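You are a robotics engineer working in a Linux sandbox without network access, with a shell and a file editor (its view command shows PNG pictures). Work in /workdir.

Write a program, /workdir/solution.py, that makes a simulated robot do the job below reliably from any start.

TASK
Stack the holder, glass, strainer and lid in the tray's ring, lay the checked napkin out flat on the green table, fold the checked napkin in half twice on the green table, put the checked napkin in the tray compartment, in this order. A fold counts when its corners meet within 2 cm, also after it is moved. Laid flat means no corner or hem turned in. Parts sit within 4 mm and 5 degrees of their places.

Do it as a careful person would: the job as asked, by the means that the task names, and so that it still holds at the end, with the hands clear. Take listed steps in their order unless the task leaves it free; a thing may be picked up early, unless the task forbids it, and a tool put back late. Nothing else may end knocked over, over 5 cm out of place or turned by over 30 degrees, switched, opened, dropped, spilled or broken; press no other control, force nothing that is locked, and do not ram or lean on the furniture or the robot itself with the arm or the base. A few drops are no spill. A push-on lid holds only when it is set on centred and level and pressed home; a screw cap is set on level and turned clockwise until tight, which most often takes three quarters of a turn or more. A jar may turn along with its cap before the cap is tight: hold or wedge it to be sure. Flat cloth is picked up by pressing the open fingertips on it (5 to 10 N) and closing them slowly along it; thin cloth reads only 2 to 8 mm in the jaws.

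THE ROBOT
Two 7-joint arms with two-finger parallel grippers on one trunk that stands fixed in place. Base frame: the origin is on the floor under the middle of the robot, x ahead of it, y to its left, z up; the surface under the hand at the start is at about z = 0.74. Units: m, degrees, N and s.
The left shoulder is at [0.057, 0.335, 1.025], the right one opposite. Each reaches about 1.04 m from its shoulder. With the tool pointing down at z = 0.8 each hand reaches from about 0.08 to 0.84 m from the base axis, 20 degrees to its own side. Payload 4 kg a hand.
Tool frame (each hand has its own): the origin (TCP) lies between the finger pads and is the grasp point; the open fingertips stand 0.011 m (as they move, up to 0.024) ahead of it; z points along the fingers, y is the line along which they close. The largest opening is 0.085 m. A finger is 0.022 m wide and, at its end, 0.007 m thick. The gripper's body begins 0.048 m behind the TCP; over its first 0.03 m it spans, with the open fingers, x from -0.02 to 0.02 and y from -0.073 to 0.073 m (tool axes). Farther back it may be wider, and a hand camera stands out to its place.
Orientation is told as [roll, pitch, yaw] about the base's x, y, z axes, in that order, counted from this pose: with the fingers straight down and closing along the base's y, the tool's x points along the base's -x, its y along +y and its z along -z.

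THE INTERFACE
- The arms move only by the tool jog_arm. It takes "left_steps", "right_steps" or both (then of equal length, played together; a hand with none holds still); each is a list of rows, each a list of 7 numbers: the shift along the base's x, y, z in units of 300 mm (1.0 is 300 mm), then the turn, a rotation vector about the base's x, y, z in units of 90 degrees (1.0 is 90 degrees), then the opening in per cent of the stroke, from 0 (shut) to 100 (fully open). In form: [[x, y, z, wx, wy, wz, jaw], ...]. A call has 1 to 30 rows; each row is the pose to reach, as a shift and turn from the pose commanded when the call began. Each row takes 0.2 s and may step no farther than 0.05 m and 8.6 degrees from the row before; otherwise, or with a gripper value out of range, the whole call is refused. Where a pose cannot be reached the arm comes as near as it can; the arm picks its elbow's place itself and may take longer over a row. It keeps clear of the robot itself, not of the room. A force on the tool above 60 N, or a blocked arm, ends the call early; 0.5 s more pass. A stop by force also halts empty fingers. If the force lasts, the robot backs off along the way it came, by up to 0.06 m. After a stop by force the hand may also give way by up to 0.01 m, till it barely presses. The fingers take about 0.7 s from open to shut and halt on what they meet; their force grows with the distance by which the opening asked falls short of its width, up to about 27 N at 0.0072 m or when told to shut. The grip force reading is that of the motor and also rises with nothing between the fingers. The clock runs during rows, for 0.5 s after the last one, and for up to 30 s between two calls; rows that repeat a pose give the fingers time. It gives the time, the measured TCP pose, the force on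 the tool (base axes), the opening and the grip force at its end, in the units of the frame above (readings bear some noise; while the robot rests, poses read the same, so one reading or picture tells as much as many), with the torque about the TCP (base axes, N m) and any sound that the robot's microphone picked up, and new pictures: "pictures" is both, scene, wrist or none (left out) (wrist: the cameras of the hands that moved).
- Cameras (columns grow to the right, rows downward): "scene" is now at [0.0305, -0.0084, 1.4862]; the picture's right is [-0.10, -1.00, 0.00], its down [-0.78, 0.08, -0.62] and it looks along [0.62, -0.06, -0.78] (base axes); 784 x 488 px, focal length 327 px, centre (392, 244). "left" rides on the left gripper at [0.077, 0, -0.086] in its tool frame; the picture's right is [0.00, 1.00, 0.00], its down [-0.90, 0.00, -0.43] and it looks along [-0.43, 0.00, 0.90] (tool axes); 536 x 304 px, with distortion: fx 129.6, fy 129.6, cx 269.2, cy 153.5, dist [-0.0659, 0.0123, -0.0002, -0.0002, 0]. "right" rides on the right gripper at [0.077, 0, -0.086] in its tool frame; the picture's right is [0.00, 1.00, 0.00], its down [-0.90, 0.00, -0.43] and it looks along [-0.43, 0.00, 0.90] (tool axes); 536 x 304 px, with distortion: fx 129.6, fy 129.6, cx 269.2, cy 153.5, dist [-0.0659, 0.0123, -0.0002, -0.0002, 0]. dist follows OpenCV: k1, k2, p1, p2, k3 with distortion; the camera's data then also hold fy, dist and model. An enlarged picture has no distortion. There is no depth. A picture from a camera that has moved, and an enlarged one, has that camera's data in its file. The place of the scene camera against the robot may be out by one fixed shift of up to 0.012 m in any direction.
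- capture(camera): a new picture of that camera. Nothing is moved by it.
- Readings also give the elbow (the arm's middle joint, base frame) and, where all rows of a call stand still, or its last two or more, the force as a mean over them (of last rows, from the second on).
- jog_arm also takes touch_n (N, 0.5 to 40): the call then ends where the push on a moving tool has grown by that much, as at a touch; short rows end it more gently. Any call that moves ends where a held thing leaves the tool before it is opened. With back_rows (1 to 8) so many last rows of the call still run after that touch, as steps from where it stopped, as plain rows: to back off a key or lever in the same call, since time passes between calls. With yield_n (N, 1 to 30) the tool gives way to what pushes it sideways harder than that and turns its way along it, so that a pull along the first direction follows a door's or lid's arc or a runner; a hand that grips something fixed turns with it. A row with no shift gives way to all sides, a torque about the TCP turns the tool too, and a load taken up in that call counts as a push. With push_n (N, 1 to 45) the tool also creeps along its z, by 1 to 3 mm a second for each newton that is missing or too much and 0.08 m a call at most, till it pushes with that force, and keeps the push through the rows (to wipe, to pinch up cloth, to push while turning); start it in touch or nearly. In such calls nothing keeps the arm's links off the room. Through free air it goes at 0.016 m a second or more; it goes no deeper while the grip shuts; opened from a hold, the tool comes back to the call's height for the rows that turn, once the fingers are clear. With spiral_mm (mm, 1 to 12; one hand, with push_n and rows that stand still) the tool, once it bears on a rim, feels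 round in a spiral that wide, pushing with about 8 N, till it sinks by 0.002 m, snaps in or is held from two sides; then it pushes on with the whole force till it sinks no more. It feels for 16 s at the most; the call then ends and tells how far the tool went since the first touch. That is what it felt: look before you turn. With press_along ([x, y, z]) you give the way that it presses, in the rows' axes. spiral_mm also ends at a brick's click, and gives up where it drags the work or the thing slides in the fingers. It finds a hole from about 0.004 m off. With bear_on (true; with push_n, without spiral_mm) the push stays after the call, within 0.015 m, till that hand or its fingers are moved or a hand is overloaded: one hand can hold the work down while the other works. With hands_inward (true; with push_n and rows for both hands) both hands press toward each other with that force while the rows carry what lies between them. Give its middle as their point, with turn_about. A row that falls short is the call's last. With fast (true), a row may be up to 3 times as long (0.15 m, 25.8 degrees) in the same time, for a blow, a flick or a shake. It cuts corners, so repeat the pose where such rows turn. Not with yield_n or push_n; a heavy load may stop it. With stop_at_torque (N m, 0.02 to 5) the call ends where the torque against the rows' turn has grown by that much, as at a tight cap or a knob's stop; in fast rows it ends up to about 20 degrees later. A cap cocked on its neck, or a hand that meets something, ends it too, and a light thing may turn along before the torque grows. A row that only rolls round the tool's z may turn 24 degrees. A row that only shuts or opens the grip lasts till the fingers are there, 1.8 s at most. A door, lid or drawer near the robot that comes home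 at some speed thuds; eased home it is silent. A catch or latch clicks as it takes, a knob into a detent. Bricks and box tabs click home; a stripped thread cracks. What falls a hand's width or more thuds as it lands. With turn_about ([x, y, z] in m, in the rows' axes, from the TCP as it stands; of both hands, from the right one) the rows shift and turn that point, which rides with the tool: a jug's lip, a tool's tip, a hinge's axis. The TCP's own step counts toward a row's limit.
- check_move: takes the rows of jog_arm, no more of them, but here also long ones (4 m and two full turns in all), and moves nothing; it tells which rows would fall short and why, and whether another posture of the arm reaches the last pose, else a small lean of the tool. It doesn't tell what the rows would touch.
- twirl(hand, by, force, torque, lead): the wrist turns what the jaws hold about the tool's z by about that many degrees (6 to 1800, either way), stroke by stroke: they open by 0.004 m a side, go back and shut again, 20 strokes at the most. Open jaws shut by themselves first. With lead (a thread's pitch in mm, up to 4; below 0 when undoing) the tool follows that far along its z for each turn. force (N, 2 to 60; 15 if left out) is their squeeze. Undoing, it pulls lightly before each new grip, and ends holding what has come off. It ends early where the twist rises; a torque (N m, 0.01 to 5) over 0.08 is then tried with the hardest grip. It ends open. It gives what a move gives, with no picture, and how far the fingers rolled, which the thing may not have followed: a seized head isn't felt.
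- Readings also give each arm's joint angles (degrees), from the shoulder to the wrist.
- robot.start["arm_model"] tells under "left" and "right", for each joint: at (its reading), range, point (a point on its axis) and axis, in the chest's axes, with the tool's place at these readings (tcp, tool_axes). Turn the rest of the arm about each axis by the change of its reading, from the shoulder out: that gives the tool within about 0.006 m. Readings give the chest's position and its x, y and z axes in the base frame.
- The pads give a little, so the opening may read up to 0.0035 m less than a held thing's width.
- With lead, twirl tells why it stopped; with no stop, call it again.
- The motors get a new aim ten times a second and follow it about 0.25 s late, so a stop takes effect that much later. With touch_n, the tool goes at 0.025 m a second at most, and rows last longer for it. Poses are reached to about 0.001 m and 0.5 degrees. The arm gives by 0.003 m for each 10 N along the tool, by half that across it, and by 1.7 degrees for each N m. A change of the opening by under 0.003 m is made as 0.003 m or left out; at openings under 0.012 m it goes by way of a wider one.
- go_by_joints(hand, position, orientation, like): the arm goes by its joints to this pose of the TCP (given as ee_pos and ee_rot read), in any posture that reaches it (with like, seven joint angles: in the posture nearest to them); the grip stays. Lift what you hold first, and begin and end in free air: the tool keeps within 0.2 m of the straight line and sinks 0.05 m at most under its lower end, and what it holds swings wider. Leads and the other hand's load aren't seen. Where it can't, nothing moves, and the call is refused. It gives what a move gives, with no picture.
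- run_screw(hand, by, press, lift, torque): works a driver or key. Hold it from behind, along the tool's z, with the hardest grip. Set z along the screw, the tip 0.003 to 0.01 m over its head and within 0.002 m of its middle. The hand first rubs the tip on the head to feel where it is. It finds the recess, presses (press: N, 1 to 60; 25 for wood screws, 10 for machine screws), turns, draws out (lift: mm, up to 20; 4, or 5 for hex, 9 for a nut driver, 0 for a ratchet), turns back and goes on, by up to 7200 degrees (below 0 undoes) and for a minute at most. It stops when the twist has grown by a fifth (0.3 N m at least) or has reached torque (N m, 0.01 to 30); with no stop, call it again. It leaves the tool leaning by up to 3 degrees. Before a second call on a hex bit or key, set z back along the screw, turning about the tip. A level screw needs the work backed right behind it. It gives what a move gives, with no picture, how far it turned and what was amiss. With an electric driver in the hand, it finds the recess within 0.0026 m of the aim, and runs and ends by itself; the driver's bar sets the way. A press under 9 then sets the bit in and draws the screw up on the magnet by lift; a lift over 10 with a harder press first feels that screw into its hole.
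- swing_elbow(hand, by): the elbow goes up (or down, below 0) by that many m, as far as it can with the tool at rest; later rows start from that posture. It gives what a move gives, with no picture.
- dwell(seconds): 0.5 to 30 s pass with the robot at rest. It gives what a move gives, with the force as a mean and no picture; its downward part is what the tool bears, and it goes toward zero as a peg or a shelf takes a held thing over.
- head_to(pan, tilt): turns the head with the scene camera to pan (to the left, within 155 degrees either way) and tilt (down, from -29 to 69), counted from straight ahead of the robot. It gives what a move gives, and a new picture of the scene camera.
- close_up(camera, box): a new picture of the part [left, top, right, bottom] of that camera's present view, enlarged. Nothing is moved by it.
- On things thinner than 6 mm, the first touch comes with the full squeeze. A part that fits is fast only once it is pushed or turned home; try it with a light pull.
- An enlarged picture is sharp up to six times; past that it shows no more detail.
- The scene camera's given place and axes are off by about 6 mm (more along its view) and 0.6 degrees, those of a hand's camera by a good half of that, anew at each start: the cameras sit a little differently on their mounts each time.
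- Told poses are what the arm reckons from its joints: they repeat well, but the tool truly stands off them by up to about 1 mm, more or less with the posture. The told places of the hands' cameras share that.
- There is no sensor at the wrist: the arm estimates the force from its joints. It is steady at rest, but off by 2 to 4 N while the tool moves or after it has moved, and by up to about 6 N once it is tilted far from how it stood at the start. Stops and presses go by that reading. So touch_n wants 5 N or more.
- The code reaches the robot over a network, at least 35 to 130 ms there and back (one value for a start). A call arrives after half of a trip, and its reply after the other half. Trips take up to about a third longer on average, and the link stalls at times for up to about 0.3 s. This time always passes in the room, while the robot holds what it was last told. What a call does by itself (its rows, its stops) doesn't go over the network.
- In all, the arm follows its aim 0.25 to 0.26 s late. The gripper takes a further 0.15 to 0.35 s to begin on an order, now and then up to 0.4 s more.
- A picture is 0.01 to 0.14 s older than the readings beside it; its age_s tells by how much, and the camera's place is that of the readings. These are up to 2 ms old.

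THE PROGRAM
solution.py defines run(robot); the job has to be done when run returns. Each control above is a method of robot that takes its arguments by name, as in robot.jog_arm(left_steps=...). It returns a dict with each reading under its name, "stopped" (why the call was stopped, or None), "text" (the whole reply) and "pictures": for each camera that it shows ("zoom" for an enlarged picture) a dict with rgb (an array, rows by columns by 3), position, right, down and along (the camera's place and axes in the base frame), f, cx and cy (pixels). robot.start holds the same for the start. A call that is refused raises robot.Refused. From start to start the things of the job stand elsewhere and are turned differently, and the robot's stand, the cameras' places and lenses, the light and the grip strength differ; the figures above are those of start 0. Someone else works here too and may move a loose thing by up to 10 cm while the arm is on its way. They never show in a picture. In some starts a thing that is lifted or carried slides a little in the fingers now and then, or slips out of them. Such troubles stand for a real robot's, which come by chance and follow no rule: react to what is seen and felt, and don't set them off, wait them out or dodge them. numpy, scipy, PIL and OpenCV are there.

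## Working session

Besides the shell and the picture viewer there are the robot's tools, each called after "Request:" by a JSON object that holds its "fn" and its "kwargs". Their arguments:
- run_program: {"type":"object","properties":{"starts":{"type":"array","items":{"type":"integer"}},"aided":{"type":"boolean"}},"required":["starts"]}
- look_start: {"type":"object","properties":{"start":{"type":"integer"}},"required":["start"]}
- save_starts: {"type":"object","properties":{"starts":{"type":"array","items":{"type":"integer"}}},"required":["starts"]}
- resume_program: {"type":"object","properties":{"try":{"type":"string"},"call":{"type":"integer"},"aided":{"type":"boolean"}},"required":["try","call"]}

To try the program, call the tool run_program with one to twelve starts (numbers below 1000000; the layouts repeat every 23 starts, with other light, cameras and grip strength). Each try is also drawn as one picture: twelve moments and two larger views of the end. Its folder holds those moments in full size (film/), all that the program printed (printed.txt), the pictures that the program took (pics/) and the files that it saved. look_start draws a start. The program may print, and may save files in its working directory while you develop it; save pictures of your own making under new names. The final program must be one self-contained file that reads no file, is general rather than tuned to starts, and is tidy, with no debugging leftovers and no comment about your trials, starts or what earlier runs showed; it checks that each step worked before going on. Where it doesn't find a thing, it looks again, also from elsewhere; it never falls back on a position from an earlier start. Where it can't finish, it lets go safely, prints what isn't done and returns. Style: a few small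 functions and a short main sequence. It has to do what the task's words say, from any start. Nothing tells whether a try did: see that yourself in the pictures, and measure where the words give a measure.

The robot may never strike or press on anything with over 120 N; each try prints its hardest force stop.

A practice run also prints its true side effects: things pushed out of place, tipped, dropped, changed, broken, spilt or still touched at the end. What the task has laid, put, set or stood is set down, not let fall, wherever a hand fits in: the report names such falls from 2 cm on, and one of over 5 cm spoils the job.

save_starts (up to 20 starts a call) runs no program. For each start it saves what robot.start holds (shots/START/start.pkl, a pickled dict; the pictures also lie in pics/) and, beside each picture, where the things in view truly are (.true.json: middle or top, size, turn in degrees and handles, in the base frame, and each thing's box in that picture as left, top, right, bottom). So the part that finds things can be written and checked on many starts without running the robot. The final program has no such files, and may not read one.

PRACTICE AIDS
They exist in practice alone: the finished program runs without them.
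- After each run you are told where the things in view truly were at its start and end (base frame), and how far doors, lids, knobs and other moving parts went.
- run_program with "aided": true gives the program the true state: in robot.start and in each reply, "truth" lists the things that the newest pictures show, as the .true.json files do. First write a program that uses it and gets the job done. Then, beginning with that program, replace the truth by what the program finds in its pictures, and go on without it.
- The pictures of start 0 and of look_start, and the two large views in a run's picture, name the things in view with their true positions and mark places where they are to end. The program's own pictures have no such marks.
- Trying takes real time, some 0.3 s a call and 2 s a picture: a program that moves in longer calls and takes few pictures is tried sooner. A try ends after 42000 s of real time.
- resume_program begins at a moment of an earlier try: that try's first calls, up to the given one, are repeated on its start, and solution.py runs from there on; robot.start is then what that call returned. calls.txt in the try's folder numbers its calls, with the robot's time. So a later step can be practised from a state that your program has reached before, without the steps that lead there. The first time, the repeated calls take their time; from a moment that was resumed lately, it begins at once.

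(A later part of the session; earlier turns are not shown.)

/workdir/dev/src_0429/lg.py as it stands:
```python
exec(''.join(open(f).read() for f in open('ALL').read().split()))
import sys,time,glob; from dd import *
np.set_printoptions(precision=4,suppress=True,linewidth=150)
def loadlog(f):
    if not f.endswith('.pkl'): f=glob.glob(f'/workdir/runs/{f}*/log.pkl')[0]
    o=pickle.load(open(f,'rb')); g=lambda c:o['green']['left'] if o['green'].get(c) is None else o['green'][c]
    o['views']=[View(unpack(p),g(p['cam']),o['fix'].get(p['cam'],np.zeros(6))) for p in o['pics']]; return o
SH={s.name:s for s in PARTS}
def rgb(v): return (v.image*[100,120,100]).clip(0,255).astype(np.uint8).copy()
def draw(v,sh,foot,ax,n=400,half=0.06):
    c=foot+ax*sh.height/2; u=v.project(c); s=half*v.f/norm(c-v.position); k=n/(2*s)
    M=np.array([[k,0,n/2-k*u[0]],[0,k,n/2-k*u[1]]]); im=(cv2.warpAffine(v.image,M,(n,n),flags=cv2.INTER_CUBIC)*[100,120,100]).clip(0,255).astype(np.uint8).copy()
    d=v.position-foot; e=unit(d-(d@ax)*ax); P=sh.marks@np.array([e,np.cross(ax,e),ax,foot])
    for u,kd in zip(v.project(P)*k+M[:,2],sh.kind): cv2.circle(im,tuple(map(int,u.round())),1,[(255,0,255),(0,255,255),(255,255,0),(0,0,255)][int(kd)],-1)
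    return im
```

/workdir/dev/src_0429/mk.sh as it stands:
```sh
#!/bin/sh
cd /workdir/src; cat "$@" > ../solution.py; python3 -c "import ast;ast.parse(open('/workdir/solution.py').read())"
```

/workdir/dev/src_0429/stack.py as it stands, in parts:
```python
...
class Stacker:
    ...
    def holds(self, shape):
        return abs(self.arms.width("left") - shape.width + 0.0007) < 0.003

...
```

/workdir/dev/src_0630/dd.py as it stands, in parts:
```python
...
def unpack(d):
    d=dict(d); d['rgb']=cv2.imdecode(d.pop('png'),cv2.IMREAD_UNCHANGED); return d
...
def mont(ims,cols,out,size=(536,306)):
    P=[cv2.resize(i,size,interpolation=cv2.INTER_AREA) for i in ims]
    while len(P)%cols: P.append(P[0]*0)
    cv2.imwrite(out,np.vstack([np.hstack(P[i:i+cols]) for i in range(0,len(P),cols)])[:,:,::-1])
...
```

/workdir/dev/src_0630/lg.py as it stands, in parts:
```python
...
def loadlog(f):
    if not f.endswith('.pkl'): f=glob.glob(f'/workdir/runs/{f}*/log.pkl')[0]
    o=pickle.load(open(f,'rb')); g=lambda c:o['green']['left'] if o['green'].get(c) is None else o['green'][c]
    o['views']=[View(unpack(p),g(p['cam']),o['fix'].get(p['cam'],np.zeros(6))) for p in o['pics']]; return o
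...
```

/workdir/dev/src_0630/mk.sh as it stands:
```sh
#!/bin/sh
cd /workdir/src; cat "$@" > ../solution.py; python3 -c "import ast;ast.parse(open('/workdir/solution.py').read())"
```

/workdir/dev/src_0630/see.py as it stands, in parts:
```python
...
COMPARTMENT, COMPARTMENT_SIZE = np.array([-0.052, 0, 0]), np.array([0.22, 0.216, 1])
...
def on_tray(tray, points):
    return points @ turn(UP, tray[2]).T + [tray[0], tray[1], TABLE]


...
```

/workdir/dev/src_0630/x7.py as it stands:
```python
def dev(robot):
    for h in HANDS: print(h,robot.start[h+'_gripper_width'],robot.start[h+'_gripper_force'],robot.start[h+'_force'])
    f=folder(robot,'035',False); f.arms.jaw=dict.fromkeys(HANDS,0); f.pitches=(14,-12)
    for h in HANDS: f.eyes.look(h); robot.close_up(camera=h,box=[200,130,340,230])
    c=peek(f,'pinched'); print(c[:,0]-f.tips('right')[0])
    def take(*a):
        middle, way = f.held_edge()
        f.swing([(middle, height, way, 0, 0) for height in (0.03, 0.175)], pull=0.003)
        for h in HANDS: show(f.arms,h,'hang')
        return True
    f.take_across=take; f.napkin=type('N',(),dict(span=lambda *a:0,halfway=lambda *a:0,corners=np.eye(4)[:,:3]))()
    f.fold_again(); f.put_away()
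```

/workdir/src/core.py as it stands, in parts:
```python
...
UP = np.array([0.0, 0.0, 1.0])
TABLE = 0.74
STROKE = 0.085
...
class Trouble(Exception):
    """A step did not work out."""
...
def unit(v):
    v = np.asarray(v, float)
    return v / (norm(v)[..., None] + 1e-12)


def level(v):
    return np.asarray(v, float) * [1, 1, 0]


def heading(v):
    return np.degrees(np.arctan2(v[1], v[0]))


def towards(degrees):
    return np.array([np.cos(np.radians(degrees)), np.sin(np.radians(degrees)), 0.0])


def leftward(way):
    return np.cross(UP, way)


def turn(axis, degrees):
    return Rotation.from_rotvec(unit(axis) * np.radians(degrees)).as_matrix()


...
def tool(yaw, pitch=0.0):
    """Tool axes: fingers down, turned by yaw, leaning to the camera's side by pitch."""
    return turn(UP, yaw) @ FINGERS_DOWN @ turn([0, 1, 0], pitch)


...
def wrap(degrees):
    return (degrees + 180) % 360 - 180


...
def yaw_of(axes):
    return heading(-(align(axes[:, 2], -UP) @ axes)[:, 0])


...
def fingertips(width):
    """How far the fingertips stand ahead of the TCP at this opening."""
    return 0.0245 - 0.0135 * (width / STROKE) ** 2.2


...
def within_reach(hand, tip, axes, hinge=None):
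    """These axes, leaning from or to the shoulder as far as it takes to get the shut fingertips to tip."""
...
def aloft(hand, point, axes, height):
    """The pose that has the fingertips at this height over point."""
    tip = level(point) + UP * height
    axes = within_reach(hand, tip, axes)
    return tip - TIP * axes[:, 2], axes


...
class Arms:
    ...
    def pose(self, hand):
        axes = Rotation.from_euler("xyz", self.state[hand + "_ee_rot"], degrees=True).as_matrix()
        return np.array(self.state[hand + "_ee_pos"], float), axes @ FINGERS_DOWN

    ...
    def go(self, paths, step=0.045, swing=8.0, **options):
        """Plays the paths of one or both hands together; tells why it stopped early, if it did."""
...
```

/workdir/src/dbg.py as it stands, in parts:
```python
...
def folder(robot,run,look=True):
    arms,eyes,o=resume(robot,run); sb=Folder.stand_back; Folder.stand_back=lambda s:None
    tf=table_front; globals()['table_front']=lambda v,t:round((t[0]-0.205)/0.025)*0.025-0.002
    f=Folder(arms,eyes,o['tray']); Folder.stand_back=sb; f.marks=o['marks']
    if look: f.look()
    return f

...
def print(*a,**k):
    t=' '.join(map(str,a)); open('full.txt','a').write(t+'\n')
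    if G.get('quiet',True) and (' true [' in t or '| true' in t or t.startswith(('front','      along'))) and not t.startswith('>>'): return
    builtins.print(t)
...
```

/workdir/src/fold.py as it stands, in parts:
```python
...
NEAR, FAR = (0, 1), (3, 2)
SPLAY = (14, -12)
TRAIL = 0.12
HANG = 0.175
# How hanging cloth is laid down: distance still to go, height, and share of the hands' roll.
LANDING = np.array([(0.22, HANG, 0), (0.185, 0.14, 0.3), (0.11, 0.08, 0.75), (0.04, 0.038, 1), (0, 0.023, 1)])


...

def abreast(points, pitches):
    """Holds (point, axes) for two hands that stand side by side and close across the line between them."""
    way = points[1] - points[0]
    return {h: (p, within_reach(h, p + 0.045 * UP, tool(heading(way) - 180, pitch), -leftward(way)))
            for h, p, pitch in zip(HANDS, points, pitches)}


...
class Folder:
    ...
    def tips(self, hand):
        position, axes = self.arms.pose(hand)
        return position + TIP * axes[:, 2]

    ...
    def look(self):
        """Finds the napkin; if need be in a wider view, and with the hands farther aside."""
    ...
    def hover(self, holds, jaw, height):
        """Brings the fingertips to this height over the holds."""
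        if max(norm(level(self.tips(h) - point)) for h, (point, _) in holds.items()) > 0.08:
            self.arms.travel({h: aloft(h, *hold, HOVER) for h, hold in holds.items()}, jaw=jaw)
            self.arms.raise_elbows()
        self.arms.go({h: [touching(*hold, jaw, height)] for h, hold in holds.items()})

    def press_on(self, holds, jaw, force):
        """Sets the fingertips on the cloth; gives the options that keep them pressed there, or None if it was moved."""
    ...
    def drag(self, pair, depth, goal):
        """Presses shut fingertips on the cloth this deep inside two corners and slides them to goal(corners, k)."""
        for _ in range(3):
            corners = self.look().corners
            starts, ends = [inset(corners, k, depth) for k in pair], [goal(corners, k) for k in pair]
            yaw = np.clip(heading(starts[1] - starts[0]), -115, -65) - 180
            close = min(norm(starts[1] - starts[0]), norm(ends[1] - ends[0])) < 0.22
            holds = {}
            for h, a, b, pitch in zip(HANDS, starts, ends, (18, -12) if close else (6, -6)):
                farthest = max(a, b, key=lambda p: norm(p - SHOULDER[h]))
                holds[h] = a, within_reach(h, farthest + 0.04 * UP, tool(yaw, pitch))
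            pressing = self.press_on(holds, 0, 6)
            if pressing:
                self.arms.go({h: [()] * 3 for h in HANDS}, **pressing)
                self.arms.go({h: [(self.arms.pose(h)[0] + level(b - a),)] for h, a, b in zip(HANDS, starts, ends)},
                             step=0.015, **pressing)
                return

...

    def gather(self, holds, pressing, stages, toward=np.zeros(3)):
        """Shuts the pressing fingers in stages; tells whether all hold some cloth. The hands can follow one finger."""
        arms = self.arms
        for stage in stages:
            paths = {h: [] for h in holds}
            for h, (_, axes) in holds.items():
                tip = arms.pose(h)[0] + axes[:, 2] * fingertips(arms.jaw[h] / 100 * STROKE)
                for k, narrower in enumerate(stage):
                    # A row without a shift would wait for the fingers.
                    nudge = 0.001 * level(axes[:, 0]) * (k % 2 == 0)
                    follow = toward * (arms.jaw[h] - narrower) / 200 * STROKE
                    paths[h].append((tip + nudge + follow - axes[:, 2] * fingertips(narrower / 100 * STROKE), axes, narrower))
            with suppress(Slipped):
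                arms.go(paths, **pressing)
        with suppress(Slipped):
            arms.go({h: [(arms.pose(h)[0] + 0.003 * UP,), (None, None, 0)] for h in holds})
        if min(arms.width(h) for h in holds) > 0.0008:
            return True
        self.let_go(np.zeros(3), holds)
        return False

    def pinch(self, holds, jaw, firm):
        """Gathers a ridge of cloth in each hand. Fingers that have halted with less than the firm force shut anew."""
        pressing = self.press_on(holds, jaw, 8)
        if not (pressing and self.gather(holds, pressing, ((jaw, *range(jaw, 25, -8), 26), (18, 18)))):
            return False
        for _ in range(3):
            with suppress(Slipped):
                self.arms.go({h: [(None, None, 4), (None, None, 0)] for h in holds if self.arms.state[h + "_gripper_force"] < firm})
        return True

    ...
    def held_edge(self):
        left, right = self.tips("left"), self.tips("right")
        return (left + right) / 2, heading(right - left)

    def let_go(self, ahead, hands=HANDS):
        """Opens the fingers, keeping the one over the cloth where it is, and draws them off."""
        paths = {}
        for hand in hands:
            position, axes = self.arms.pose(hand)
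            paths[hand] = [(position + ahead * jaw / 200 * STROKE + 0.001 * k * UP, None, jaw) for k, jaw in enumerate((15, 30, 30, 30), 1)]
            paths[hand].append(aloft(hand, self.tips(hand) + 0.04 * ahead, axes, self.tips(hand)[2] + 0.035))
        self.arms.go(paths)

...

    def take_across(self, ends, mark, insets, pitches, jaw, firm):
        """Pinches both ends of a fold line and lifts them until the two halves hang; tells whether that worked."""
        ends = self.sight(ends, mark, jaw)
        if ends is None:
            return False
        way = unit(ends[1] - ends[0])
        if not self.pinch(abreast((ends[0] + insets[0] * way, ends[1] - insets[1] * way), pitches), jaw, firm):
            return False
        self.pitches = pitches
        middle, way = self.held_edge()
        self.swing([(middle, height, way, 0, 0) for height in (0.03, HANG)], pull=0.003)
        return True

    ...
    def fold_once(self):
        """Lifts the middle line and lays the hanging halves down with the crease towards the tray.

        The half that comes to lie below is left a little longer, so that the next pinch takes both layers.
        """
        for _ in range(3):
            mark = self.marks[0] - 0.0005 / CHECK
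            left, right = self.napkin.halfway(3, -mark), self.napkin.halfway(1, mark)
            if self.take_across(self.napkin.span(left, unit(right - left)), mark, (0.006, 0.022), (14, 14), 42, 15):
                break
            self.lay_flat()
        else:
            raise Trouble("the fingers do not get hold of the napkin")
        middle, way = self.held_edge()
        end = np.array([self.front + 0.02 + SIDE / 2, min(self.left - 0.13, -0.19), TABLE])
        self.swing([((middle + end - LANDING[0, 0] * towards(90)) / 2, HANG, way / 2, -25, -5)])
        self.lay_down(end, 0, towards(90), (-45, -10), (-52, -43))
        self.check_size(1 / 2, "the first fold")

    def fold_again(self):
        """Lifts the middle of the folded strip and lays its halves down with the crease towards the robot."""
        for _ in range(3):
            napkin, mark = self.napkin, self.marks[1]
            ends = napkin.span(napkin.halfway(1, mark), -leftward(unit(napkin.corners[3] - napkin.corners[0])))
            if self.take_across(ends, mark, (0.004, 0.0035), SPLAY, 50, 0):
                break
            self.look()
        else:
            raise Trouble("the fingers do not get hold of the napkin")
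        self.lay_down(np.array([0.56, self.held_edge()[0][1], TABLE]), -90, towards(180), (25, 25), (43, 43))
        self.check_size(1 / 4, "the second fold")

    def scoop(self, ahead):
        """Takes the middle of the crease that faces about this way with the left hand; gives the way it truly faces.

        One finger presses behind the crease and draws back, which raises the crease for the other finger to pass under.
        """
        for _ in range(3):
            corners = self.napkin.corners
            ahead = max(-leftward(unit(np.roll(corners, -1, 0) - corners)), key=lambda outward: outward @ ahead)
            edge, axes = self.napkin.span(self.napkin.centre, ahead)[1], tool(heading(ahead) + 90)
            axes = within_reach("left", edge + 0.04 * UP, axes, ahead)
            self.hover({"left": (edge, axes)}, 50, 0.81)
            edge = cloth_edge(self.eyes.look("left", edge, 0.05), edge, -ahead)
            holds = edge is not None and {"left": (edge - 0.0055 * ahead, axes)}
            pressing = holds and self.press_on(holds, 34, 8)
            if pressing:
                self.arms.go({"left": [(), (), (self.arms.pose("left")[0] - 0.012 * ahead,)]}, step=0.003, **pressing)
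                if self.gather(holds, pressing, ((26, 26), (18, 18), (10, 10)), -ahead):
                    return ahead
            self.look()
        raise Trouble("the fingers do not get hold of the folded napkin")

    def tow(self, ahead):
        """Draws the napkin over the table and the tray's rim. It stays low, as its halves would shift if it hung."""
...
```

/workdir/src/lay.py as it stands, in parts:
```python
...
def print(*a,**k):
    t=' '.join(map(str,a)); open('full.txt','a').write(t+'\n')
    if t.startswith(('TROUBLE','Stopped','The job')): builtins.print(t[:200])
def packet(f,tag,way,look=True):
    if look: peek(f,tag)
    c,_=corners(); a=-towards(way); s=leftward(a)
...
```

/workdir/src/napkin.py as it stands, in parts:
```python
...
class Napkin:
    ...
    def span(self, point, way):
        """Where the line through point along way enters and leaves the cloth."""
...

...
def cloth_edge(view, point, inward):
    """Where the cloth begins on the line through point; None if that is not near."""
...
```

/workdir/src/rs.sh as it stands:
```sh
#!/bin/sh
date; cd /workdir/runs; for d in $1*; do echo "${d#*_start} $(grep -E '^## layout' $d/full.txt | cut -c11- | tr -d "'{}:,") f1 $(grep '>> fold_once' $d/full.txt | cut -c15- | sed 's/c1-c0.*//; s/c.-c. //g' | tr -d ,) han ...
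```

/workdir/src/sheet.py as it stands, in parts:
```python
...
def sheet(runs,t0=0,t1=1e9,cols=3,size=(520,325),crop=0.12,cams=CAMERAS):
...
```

View /tmp/a.png

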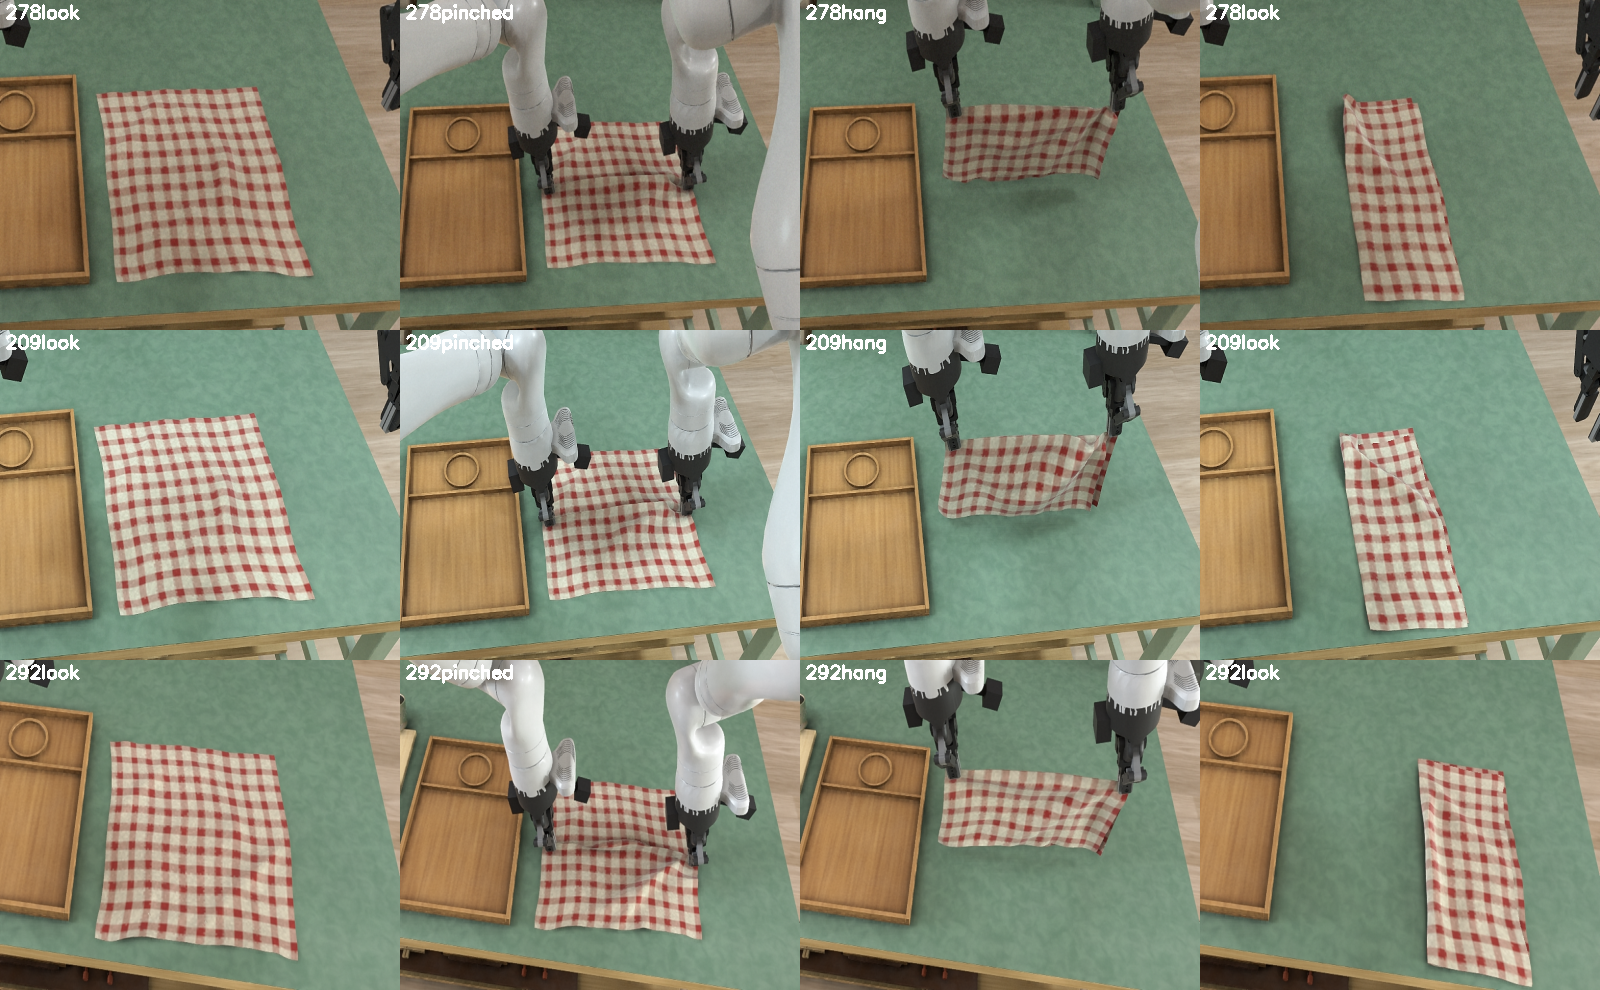

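```bash
cd /workdir/src; ./rs.sh 091 | cut -c1-330; cat rg.py | head -20; ls /workdir/runs | tail -13
```

```text
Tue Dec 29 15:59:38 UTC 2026
277 1 mode in8 jaw 50 len 22 f1 [2 -2 0] [0 0 -1]  hang  [5 5 -4] [2 7 -3] [16 4 -1]  fold2 [2 4 5] [0 4 2] max 7|scoop C w 29@39   1.05 top 0.761 max 13|final [1 -3 0] [2 12 12] max 13|
278 2 mode rot jaw 44 len 22 f1 [7 -2 0] [11 9 0]  hang  [-20 86 -38] [11 61 -30] [15 5 -8]  fold2 [20 60 27] [133 95 22] max 134|TROUBLE the second fold has not come out even|
279 3 mode rot jaw 50 len 19 f1 [4 -4 0] [7 1 -2]  hang  [1 1 -4] [2 3 -4] [11 9 1]  fold2 [8 6 3] [5 7 6] max 10|scoop C w 32@28   1.05 top 0.762 max 15|final [4 -2 -2] [9 15 14] max 15|
283 7 mode base jaw 44 len 22 f1 [-4 -3 -1] [3 1 0]  hang  [0 -2 -2] [-4 7 -6] [20 -2 5]  fold2 [4 4 1] [1 8 2] max 9|scoop C w 24@38   1.06 top 0.761 max 11|final [3 -2 -1] [3 11 10] max 11|
284 8 mode rot jaw 50 len 22 f1 [2 -5 0] [0 1 -1]  hang  [0 1 -5] [-1 -1 1] [16 13 -4]  fold2 [4 2 2] [1 15 8] max 15|scoop C w 24@21   1.06 top 0.775 max 22|final [-2 -11 -22] [2 18 1] max 22|
285 9 mode in8 jaw 44 len 19 f1 [1 -6 0] [4 0 -2]  hang  [0 2 -4] [2 7 -2] [16 2 -5]  fold2 [13 17 17] [4 13 8] max 22|scoop C w 33@22   1.06 top 0.759 max 19|final [5 0 4] [7 19 16] max 19|
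288 12 mode base jaw 50 len 19 f1 [-5 -6 -1] [2 1 0]  hang  [0 -7 -7] [2 5 -4] [9 -2 -2]  fold2 [8 13 10] [-3 1 -4] max 13|scoop C w 30@27   1.05 top 0.763 max 14|final [3 0 4] [-3 9 10] max 14|
289 13 mode base jaw 44 len 19 f1 [0 -5 -1] [4 1 -2]  hang  [-1 -2 -3] [0 -2 1] [-20 -311 -3]  fold2 [-2 288 284] [-2 -13 -13] max 290|TROUBLE what the hand held has slipped out|
290 14 mode in8 jaw 44 len 22 f1 [-3 -5 -1] [0 0 -4]  hang  [1 0 -5] [1 7 -2] [12 2 -4]  fold2 [10 9 9] [0 4 -2] max 12|scoop C w 49@4   1.03 top 0.76 max 9|final [5 -1 2] [2 8 7] max 9|
291 15 mode base jaw 50 len 22 f1 [2 -3 0] [5 3 -1]  hang  [1 0 -6] [1 4 -2] [13 8 -5]  fold2 [7 5 8] [4 13 10] max 15|scoop C w 24@41   1.08 top 0.775 max 29|final [3 -2 -4] [8 23 28] max 29|
292 16 mode rot jaw 44 len 19 f1 [3 -2 0] [11 -1 -2]  hang  [4 5 -2] [-1 1 0] [15 13 1]  fold2 [4 0 1] [8 10 8] max 10|scoop C w 32@24   1.08 top 0.764 max 17|final [1 -6 -5] [11 16 16] max 17|
294 18 mode in8 jaw 50 len 19 f1 [1 -3 0] [1 1 -5]  hang  [0 2 -7] [0 7 -3] [10 5 -4]  fold2 [9 6 7] [-1 1 -1] max 9|scoop C w 66@5   1.04 top 0.761 max 11|final [2 -6 -3] [4 9 10] max 11|
import glob,re,sys,numpy as np
np.set_printoptions(linewidth=220,suppress=True,precision=2)
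def vecs(l): return np.array([eval(x) for x in re.findall(r'\[[^\[\]]*\]',l)])
def feats(d):
    L=open(d+'/full.txt').read().split('\n'); o={}
    i=[k for k,l in enumerate(L) if l.startswith('>> fold_once')]
    if not i: return None
    f1=vecs(L[i[0]]); rest=L[i[0]:]; g=lambda p:[l for l in rest if p in l]
    if not g('>> hang') or not g('## fold2'): return None
    lay=[l for l in L if l.startswith('## layout')]
    if lay and '{' in lay[0]: o.update({'v_'+k:v for k,v in eval(lay[0][lay[0].index('{'):]).items()})
    h=vecs(g('>> hang')[0]); f2=vecs(g('## fold2')[0])
    o.update(f1x3=f1[0,0],f1x2=f1[1,0],f1y3=f1[0,1],f1y2=f1[1,1],f1y10=f1[2,1])
    st=g('stagger')
    if st: o['stag']=np.mean([float(x) for x in re.findall(r'-?[\d.]+',st[0].split('stagger')[1])])
    e=vecs(g(' sight ')[0].split('ends')[1].replace('[[','[').replace(']]',']')); o['width']=np.linalg.norm(e[0]-e[1])*1000; o['yaw']=np.degrees(np.arctan2(*(e[1]-e[0])[::-1]))+90
    p=eval(re.search(r'\[\(.*\)\]',g(' pinch ')[0]).group(0)); o.update(wl=p[0][0]*1e3,wr=p[1][0]*1e3)
    dr=eval(g(' pinch ')[0].split('drift')[1]); o.update(drl=dr[0],drr=dr[1])
    pin=eval(g('      along')[0].split('along')[1]); o.update(pin=np.mean(pin))
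    o['top']=float(re.search(r'top ([\d.]+)',g('pinched true')[0]).group(1))*1000-740
090_start271
091_start277
091_start278
091_start279
091_start283
091_start284
091_start285
091_start288
091_start289
091_start290
091_start291
091_start292
091_start294
```

```bash
cd /workdir/src; cp fold.py old/fold_091.py; cp xe.py old/xe_091.py; python3 - <<'EOF'
s=open('fold.py').read()
def rep(a,b):
    global s
    assert s.count(a)==1,(s.count(a),a)
    s=s.replace(a,b)
rep('''SPLAY = (14, -12)
''','''SPLAY = (14, -12)
''')
rep('''(0.04, 0.038, 1), (0, 0.023, 1)])
''','''(0.04, 0.038, 1), (0, 0.025, 1)])
# How fingers shut on a crease: stages of (opening, roll that keeps the outer finger on the table).
SCOOP = (((42, 6), (42, 6), (42, 6), (34, 7.2), (26, 9)), ((18, 6), (18, 6)), ((10, 0), (10, 0)))
''')
rep('''def abreast(''','''def fingertip(axes, jaw, side):
    """From the TCP to the tip of the finger on this side; with no side, to the middle between the tips."""
    width = jaw / 100 * STROKE
    return axes[:, 2] * fingertips(width) + axes[:, 1] * np.sign(axes[:, 1] @ side) * width / 2


def abreast(''')
a=s.index('    def gather('); b=s.index('        with suppress(Slipped):\n            arms.go({h: [(arms.pose(h)[0] + 0.003')
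s=s[:a]+'''    def gather(self, holds, pressing, stages, still=np.zeros(3)):
        """Shuts the pressing fingers in stages; tells whether all hold some cloth. The finger on one side can stay still."""
        arms = self.arms
        for stage in stages:
            paths = {h: [] for h in holds}
            for h, (_, axes) in holds.items():
                tip = arms.pose(h)[0] + fingertip(arms.pose(h)[1], arms.jaw[h], still)
                for k, (jaw, roll) in enumerate(stage):
                    rolled = turn(-leftward(still), roll) @ axes
                    # A row without a shift would wait for the fingers.
                    nudge = 0.001 * level(axes[:, 0]) * (k % 2 == 0)
                    paths[h].append((tip + nudge - fingertip(rolled, jaw, still), rolled, jaw))
            with suppress(Slipped):
                arms.go(paths, **pressing)
'''+s[b:]
rep('''        if not (pressing and self.gather(holds, pressing, ((jaw, *range(jaw, 25, -8), 26), (18, 18)))):
''','''        stages = [[(narrower, 0) for narrower in stage] for stage in ((jaw, *range(jaw, 25, -8), 26), (18, 18))]
        if not (pressing and self.gather(holds, pressing, stages)):
''')
rep('''            paths[hand].append(aloft(hand, self.tips(hand) + 0.04 * ahead, axes, self.tips(hand)[2] + 0.035))
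''','''            upright = turn(leftward(ahead), -0.3 * np.degrees(np.arcsin(-axes[:, 2] @ ahead))) @ axes
            paths[hand].append(aloft(hand, self.tips(hand) + 0.04 * ahead, upright, self.tips(hand)[2] + 0.035))
''')
rep('def take_across(self, ends, mark, insets, pitches, jaw, firm):','def take_across(self, ends, mark, insets, pitches, jaw, firm, pull):')
rep('''for height in (0.03, HANG)], pull=0.003)''','''for height in (0.03, HANG)], pull=pull)''')
rep('(14, 14), 42, 15):','(14, 14), 42, 15, 0.003):')
rep('(0.004, 0.0035), SPLAY, 50, 0):','(0.004, 0.008), (14, 4), 50, 0, 0.001):')
rep('np.array([0.56, self.held_edge()[0][1], TABLE]), -90, towards(180), (25, 25), (43, 43))','np.array([0.6, self.held_edge()[0][1], TABLE]), -90, towards(180), (25, 25), (60, 60))')
a=s.index('        One finger presses behind the crease'); b=s.index('            self.look()\n        raise Trouble("the fingers do not get hold of the folded')
s=s[:a]+'''        One finger presses behind the crease, which raises it; the other one slides along the table and under it.
        """
        for _ in range(3):
            corners = self.napkin.corners
            ahead = max(-leftward(unit(np.roll(corners, -1, 0) - corners)), key=lambda outward: outward @ ahead)
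            edge, axes = self.napkin.span(self.napkin.centre, ahead)[1], tool(heading(ahead) + 90)
            axes = within_reach("left", edge + 0.04 * UP, axes, ahead)
            self.hover({"left": (edge, axes)}, 50, 0.81)
            edge = cloth_edge(self.eyes.look("left", edge, 0.05), edge, -ahead)
            jaw, roll = SCOOP[0][0]
            pressing = edge is not None and self.press_on({"left": (edge, turn(leftward(ahead), roll) @ axes)}, jaw, 8)
            if pressing and self.gather({"left": (edge, axes)}, pressing, SCOOP, -ahead):
                return ahead
'''+s[b:]
open('fold.py','w').write(s)
EOF
python3 - <<'EOF'
import numpy as np
exec(open('/workdir/src/core.py').read())
# sign checks
ahead=towards(180); way=-90
ax=turn(towards(way),60)@tool(way-180,14); print('z',ax[:,2], 'back lean',np.degrees(np.arcsin(-ax[:,2]@ahead)))
up=turn(leftward(ahead),-0.3*np.degrees(np.arcsin(-ax[:,2]@ahead)))@ax; print(up[:,2])
ahead=towards(90); ax=turn(towards(0),-52)@tool(-180,14); print('z',ax[:,2]); up=turn(leftward(ahead),-0.3*np.degrees(np.arcsin(-ax[:,2]@ahead)))@ax; print(up[:,2])
EOF
grep -n "scooped\|len(hs)==1" /workdir/src/dbg.py; grep -E "pinch|scoop|sight|== |put_away" /workdir/runs/091_start291/full.txt | cut -c1-150; tail -30 /workdir/runs/091_start291/calls.txt | cut -c1-150
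```

```text
z [ 0.84030075 -0.2419219  -0.48514786] back lean 57.171891518904204
[ 0.65986056 -0.2419219  -0.71137742]
z [ 0.2419219  -0.76460347 -0.5973737 ]
[ 0.2419219  -0.58445887 -0.77452026]
65:    if len(hs)==1: rel('scooped')
54.6 == lay_flat done; real 287
59.0 sight -0.20718213058419244 shift [[-0.2, 0.2], [-0.4, 1.7]] ends [[0.5669, -0.1186], [0.5643, -0.428]]
67.3 pinch True [(0.0021, 40.9, 5.1), (0.0021, 41.3, 3.4)] drift [1.2, 0.0]
67.3 pinched true [[0.43, -0.111, 0.741], [0.428, -0.427, 0.741], [0.708, -0.431, 0.741], [0.703, -0.111, 0.741]] sides [316. 280. 320. 273.] diag [42
86.1 == fold_once done; real 509
90.2 sight -0.19 shift [[0.8, 1.1], [-0.2, 1.8]] ends [[0.5449, -0.1875], [0.5406, -0.3469]]
102.4 pinch True [(0.0021, 8.5, 6.2), (0.0027, 40.7, 5.5)] drift [0.9, 0.3]
102.4 pinched true [[0.4, -0.332, 0.742], [0.683, -0.342, 0.742], [0.686, -0.339, 0.741], [0.4, -0.334, 0.741]] sides [283.   4. 286.   2.] diag [286.
128.1 == fold_again done; real 840
## scoop C w 24@41 moved [279, 277, 260, 258] share 1.08 top 0.775 max 29
69 93.3 s jog_arm
70 95.1 s jog_arm
71 96.6 s jog_arm
72 102.4 s jog_arm
73 102.5 s close_up
74 104.3 s jog_arm
75 104.4 s close_up
76 110.1 s jog_arm
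77 112.2 s jog_arm
78 114.2 s jog_arm
79 116.1 s jog_arm
80 118.7 s jog_arm
81 119.7 s jog_arm
82 128.1 s go_by_joints
83 128.2 s close_up
84 133.6 s jog_arm
85 134.6 s jog_arm
86 135.8 s jog_arm
87 135.8 s close_up
88 137.2 s jog_arm
89 138.2 s jog_arm
90 140.3 s jog_arm
91 141.3 s jog_arm
92 142.3 s jog_arm
93 144.2 s jog_arm
94 150.4 s jog_arm
95 152.0 s jog_arm
96 153.2 s jog_arm
97 156.4 s jog_arm
98 156.5 s close_up
```

```bash
cd /workdir/src; cat > xs.py <<'EOF'
def frame(f,tag,cam=False):
    f.eyes.look('scene',level(f.tips('left'))+[0.03,-0.05,0.76],0.16); c,_=corners()
    way=yaw_of(f.arms.pose('left')[1])-90; a=-towards(way); s=leftward(a); t=f.tips('left')
    if c is None: return print('##',tag,'unseen')
    print(f"## {tag} tip {np.round(t*1000).astype(int).tolist()} way {wrap(way):.0f} c0 {[int(round(1000*(c[0]-t)@u)) for u in (a,s)]} along {[int(round(1000*(c[k]-c[0])@a)) for k in (3,2,1)]} lat {[int(round(1000*(c[k]-c[0])@s)) for k in (3,2,1)]} z {np.round((c[[0,3,2,1],2]-TABLE)*1000).astype(int).tolist()}")
def staged(f,every=3):
    fo=f.arms.follow
    def follow(paths,step):
        p=paths['left']; frame(f,'t0')
        for k in range(0,len(p),every): fo({'left':p[k:k+every]},step); frame(f,f't{k+every}')
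        return True
    f.arms.follow=follow
def finish(f):
    f.middle=on_tray(f.tray,COMPARTMENT+0.012*UP); f.park['left']=f.middle+[-0.05,0.3,0.22],tool(-255); f.look(); packet(f,'final',85,False)
    c,_=corners(); print('## top',TRUTH['checked napkin']['top_z'],'box',np.round((f.napkin.corners-f.middle)[:,:2]*1000).astype(int).tolist())
EOF
cat > xe.py <<'EOF'
def dev(robot):
    f=folder(robot,'091_start291'); packet(f,'fold2',180,False)
    ahead=f.scoop(towards(180)); staged(f); f.tow(ahead); finish(f)
EOF
sed -i "s/if t.startswith(('TROUBLE','Stopped','The job')): builtins.print(t\[:200\])/if t.startswith(('TROUBLE','Stopped','The job')) or (G.get('loud') and t.startswith('##')): builtins.print(t[:200])/" lay.py
sed -i "s/    f=folder(robot/    G['loud']=1; f=folder(robot/" xe.py
./mk.sh $(cat ALL) dbg.py lay.py xs.py xe.py
```

```text
(no output)
```

Request:
{"fn": "resume_program", "kwargs": {"try": "091_start291", "call": 83, "aided": true}}

```text
start 291: the program ran to its end; ended at 171 s after 41 calls; force stops 0; side effects: none; picture: runs/092_start291/film.png
truly, at the start (base frame, m): glass holder middle [0.69, 0.277, 0.781], turned -94.0 degrees; tea glass middle [0.608, 0.27, 0.795], turned 1.0 degrees; tea strainer middle [0.516, 0.293, 0.783], turned -94.0 degrees; strainer lid middle [0.441, 0.298, 0.766], turned -94.0 degrees; checked napkin middle [0.603, -0.328, 0.752], its own corners [[0.53, -0.214, 0.74], [0.406, -0.346, 0.741], [0.685, -0.437, 0.741], [0.799, -0.302, 0.741]], 57% lying open; green table top [0.715, -0.04, 0.74], turned -90.0 degrees; tray compartment top [0.528, 0.045, 0.746], turned -90.0 degrees; narrow board middle [0.571, 0.29, 0.746], turned -94.0 degrees; tea tray middle [0.58, 0.045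, 0.75], turned -90.0 degrees
truly, at the end (base frame, m): glass holder middle [0.69, 0.277, 0.781], turned -94.0 degrees; tea glass middle [0.608, 0.27, 0.795], turned 1.0 degrees; tea strainer middle [0.516, 0.293, 0.783], turned -94.0 degrees; strainer lid middle [0.441, 0.298, 0.766], turned -94.0 degrees; checked napkin middle [0.54, 0.057, 0.751], its own corners [[0.475, -0.036, 0.747], [0.489, -0.016, 0.755], [0.496, -0.035, 0.751], [0.483, -0.039, 0.75]], 26% lying open; green table top [0.715, -0.04, 0.74], turned -90.0 degrees; tray compartment top [0.528, 0.045, 0.746], turned -90.0 degrees; narrow board middle [0.571, 0.29, 0.746], turned -94.0 degrees; tea tray middle [0.58, 0.045, 0.75], turned -90.0 degrees
## fold2 along [7, 5, 8] lat [4, 13, 10] max 15
## t0 tip [602, -272, 747] way 179 c0 [133, -63] along [8, 5, -5] lat [5, 14, 10] z [1, 4, 4, 8]
## t3 tip [570, -266, 749] way 178 c0 [146, -40] along [6, 2, -13] lat [5, 15, 8] z [1, 4, 6, 10]
## t6 tip [526, -242, 750] way 167 c0 [147, -31] along [6, 2, -12] lat [6, 15, 7] z [1, 3, 5, 9]
## t9 tip [503, -195, 751] way 151 c0 [147, -29] along [6, 1, -12] lat [6, 14, 7] z [1, 4, 5, 9]
## t12 tip [492, -146, 779] way 135 c0 [138, -17] along [6, 1, -13] lat [6, 15, 6] z [1, 3, 4, 10]
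## t15 tip [489, -94, 800] way 122 c0 [123, -16] along [5, 1, -15] lat [5, 15, 6] z [1, 3, 5, 10]
## t18 tip [491, -40, 800] way 110 c0 [130, -26] along [6, 2, -17] lat [5, 14, 8] z [1, 4, 5, 9]
## t21 tip [495, 10, 791] way 102 c0 [128, -46] along [7, 6, -11] lat [5, 17, 13] z [1, 1, 3, 11]
## t24 tip [503, 66, 776] way 94 c0 [136, -30] along [3, 0, -10] lat [8, 20, 13] z [29, 34, 31, 18]
## t27 tip [510, 112, 759] way 90 c0 [151, -35] along [4, 0, -19] lat [8, 21, 14] z [7, 10, 13, 15]
## final along [2, -3, -21] lat [8, 21, 12] max 26
## top 0.779 box [[-78, 69], [-56, -80], [112, -39], [64, 100]]
```

```bash
cd /workdir/src; cat sheet.py; python3 - <<'EOF'
from sheet import *
L=loadlog('092_start291') if 'loadlog' in globals() else None
print(len(L['pics']),[(p['cam'],p['t']) for p in L['pics']])
EOF
```

```text
exec(open('lg.py').read())
def sheet(runs,t0=0,t1=1e9,cols=3,size=(520,325),crop=0.12,cams=CAMERAS):
    ims=[]
    for r in runs:
        P=loadlog(r)['pics']; last=None
        for p in P:
            if t0<p['t']<t1 and p['cam'] in cams and (p['cam'],p['t'])!=last:
                im=unpack(p)['rgb']; h,w=im.shape[:2]; last=p['cam'],p['t']
                if p['cam']=='scene': im=im[int(h*crop):int(h*(1-crop)),int(w*crop):int(w*(1-crop))]
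                im=cv2.resize(im,size,interpolation=cv2.INTER_AREA); cv2.putText(im,f"{r} {p['t']}",(5,18),0,0.6,(255,255,255),2); ims.append(im)
    mont(ims,cols,'/tmp/a.png',size); print(len(ims))
def shots(r,ts,crop=0.1,size=(480,400)):
    o=loadlog(r); out=[]
    for p in o['pics']:
        if any(abs(p['t']-t)<0.35 for t in ts):
            im=unpack(p)['rgb']; h,w=im.shape[:2]; im=cv2.resize(im[int(h*crop):int(h*(1-crop)),int(w*crop):int(w*(1-crop))],size,interpolation=cv2.INTER_AREA); cv2.putText(im,f"{r} {p['cam']} {p['t']}",(5,18),0,0.6,(255,255,255),2); out.append(im)
    return out
16 [('scene', 129.3), ('scene', 129.3), ('left', 138.6), ('scene', 140.8), ('scene', 152.6), ('scene', 152.6), ('scene', 154.4), ('scene', 155.8), ('scene', 157.3), ('scene', 158.7), ('scene', 160.0), ('scene', 161.4), ('scene', 162.7), ('scene', 164.0), ('scene', 165.3), ('scene', 171.3)]
```

```bash
cd /workdir/src; python3 - <<'EOF'
from sheet import *
sheet(['092_start291'],cols=4,size=(400,330),crop=0.0)
EOF
```

```text
14
```

View /tmp/a.png

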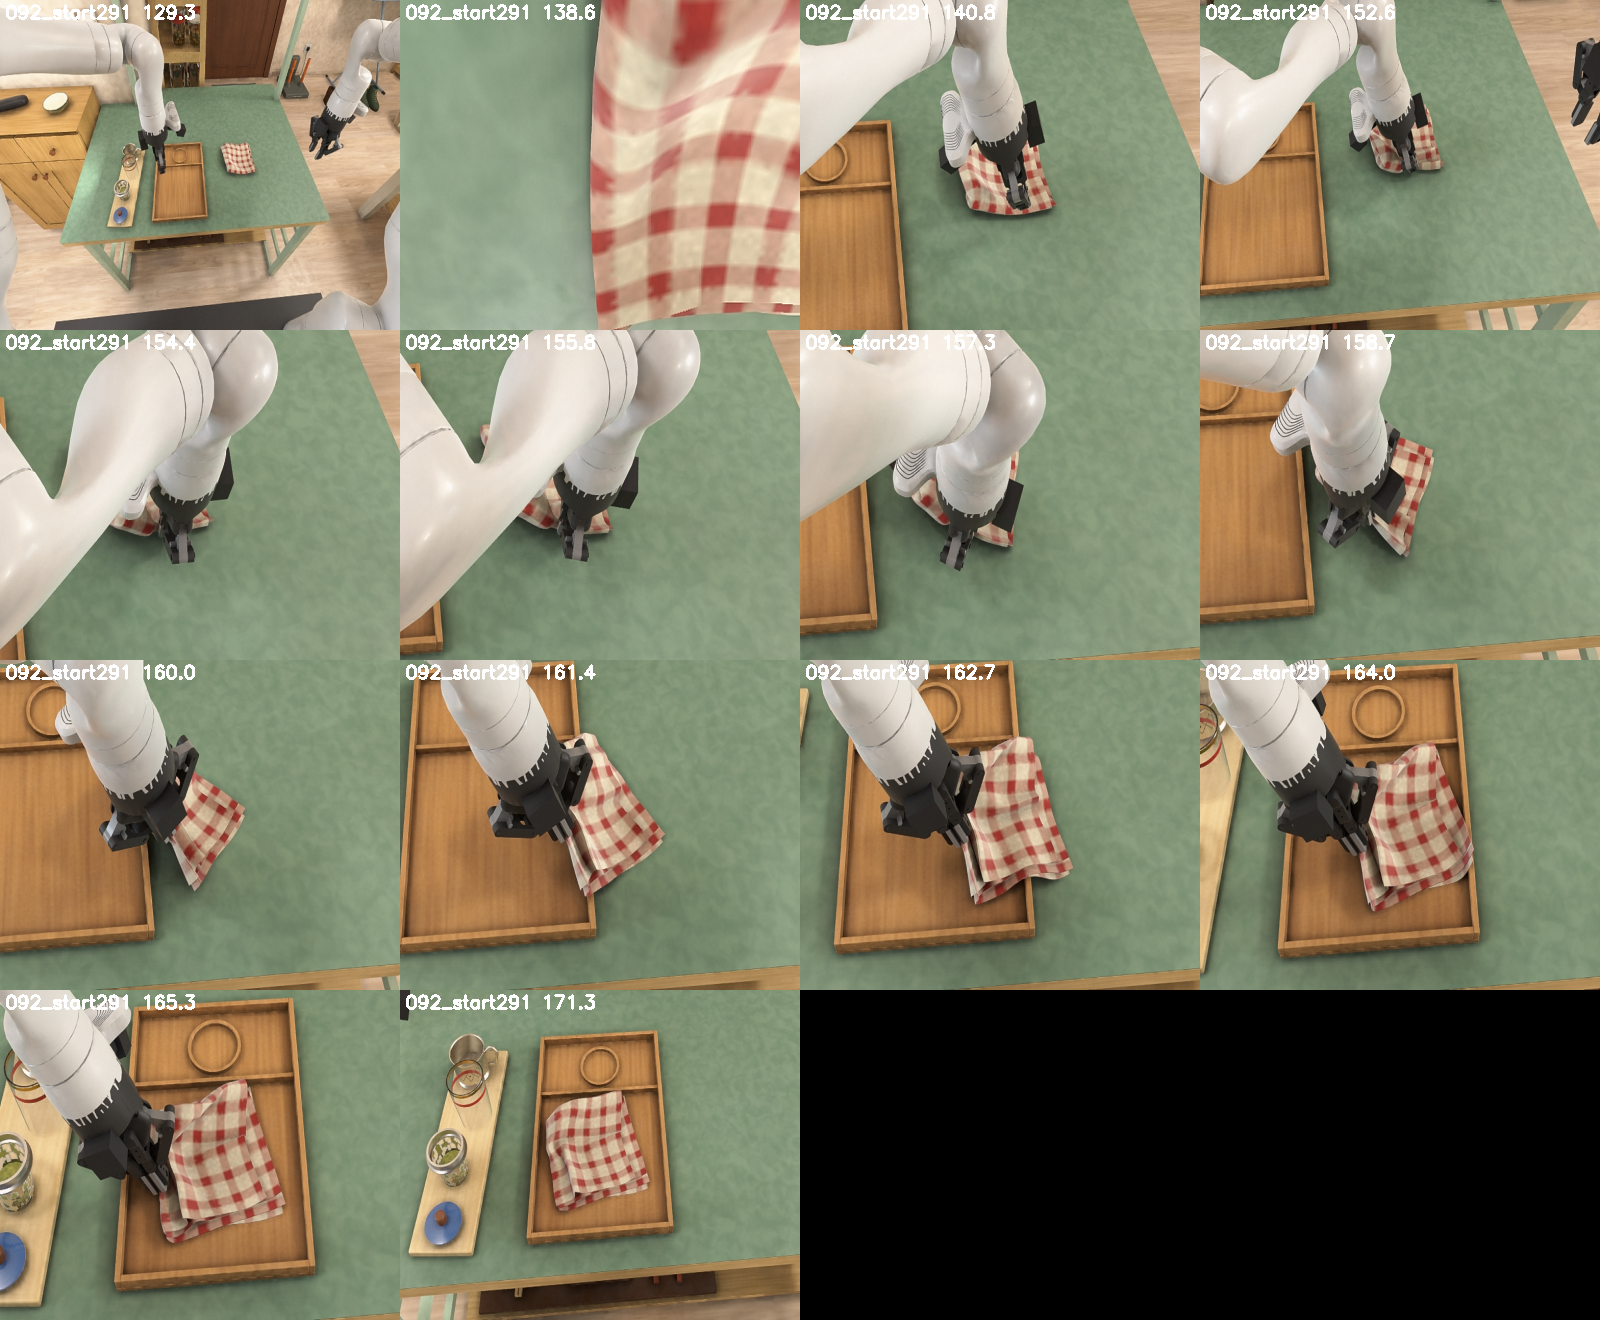

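```bash
cd /workdir/src; cut -c1-330 ../runs/092_start291/full.txt | head -24; python3 - <<'EOF'
from sheet import *
o=loadlog('092_start291'); ims=[]
for k in (1,3,4,5,13,14,15):
    im=unpack(o['pics'][k])['rgb']; h,w=im.shape[:2]; ims.append(im)
a=ims[0]; print([i.shape for i in ims])
def c(im,x0,y0,x1,y1):
    h,w=im.shape[:2]; return cv2.resize(im[int(y0*h):int(y1*h),int(x0*w):int(x1*w)],(530,480),interpolation=cv2.INTER_CUBIC)
mont([c(ims[0],.2,.05,.8,.65),c(ims[1],.25,.25,.75,.75),c(ims[3],.2,.25,.8,.85),c(ims[4],.2,.2,.9,.9),c(ims[5],.2,.2,.9,.9),c(ims[6],.25,.25,.75,.75)],3,'/tmp/a.png',(530,480))
EOF
```

```text
front 0.373 left -0.07399010731274469
129.3 look true [[0.733, -0.336, 0.741], [0.741, -0.326, 0.748], [0.738, -0.323, 0.743], [0.74, -0.332, 0.742]] sides [15.  7.  9.  8.] diag [14.  9.] top 0.777 open 0.25
      seen [[0.599, -0.199], [0.597, -0.343], [0.748, -0.33], [0.736, -0.178]] share 0.239 err  checks [5.41, 5.17, 5.53, 4.7] sharp [6.6, 9.2, 7.2, 7.6]
## fold2 along [7, 5, 8] lat [4, 13, 10] max 15
152.6 pinch True [(0.0027, 17.0, 5.1)] drift [21.7]
152.6 pinched true [[0.734, -0.336, 0.741], [0.729, -0.326, 0.748], [0.739, -0.322, 0.744], [0.742, -0.331, 0.744]] sides [13. 11.  9. 10.] diag [15. 14.] top 0.783 open 0.23
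      along [132.0, 127.0, 137.0, 140.0]
>> scooped: c3-c0 [8, 5, 3] c2-c1 [10, 4, -4] c1-c0 [-5, 10, 7] c2-c0 [5, 14, 3] max 15
## t0 tip [602, -272, 747] way 179 c0 [133, -63] along [8, 5, -5] lat [5, 14, 10] z [1, 4, 4, 8]
## t3 tip [570, -266, 749] way 178 c0 [146, -40] along [6, 2, -13] lat [5, 15, 8] z [1, 4, 6, 10]
## t6 tip [526, -242, 750] way 167 c0 [147, -31] along [6, 2, -12] lat [6, 15, 7] z [1, 3, 5, 9]
## t9 tip [503, -195, 751] way 151 c0 [147, -29] along [6, 1, -12] lat [6, 14, 7] z [1, 4, 5, 9]
## t12 tip [492, -146, 779] way 135 c0 [138, -17] along [6, 1, -13] lat [6, 15, 6] z [1, 3, 4, 10]
## t15 tip [489, -94, 800] way 122 c0 [123, -16] along [5, 1, -15] lat [5, 15, 6] z [1, 3, 5, 10]
## t18 tip [491, -40, 800] way 110 c0 [130, -26] along [6, 2, -17] lat [5, 14, 8] z [1, 4, 5, 9]
## t21 tip [495, 10, 791] way 102 c0 [128, -46] along [7, 6, -11] lat [5, 17, 13] z [1, 1, 3, 11]
## t24 tip [503, 66, 776] way 94 c0 [136, -30] along [3, 0, -10] lat [8, 20, 13] z [29, 34, 31, 18]
## t27 tip [510, 112, 759] way 90 c0 [151, -35] along [4, 0, -19] lat [8, 21, 14] z [7, 10, 13, 15]
171.3 look true [[0.475, -0.036, 0.747], [0.489, -0.016, 0.755], [0.496, -0.035, 0.751], [0.483, -0.039, 0.75]] sides [26. 21. 14.  9.] diag [21. 24.] top 0.779 open 0.26
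      seen [[0.451, 0.113], [0.472, -0.036], [0.64, 0.005], [0.593, 0.145]] share 0.268 err  checks [5.21, 6.34, 4.9, 5.21] sharp [6.4, 7.0, 7.8, 5.2]
## final along [2, -3, -21] lat [8, 21, 12] max 26
## top 0.779 box [[-78, 69], [-56, -80], [112, -39], [64, 100]]
real 521.4456951618195
[(488, 784, 3), (488, 784, 3), (488, 784, 3), (488, 784, 3), (488, 784, 3), (488, 784, 3), (488, 784, 3)]
```

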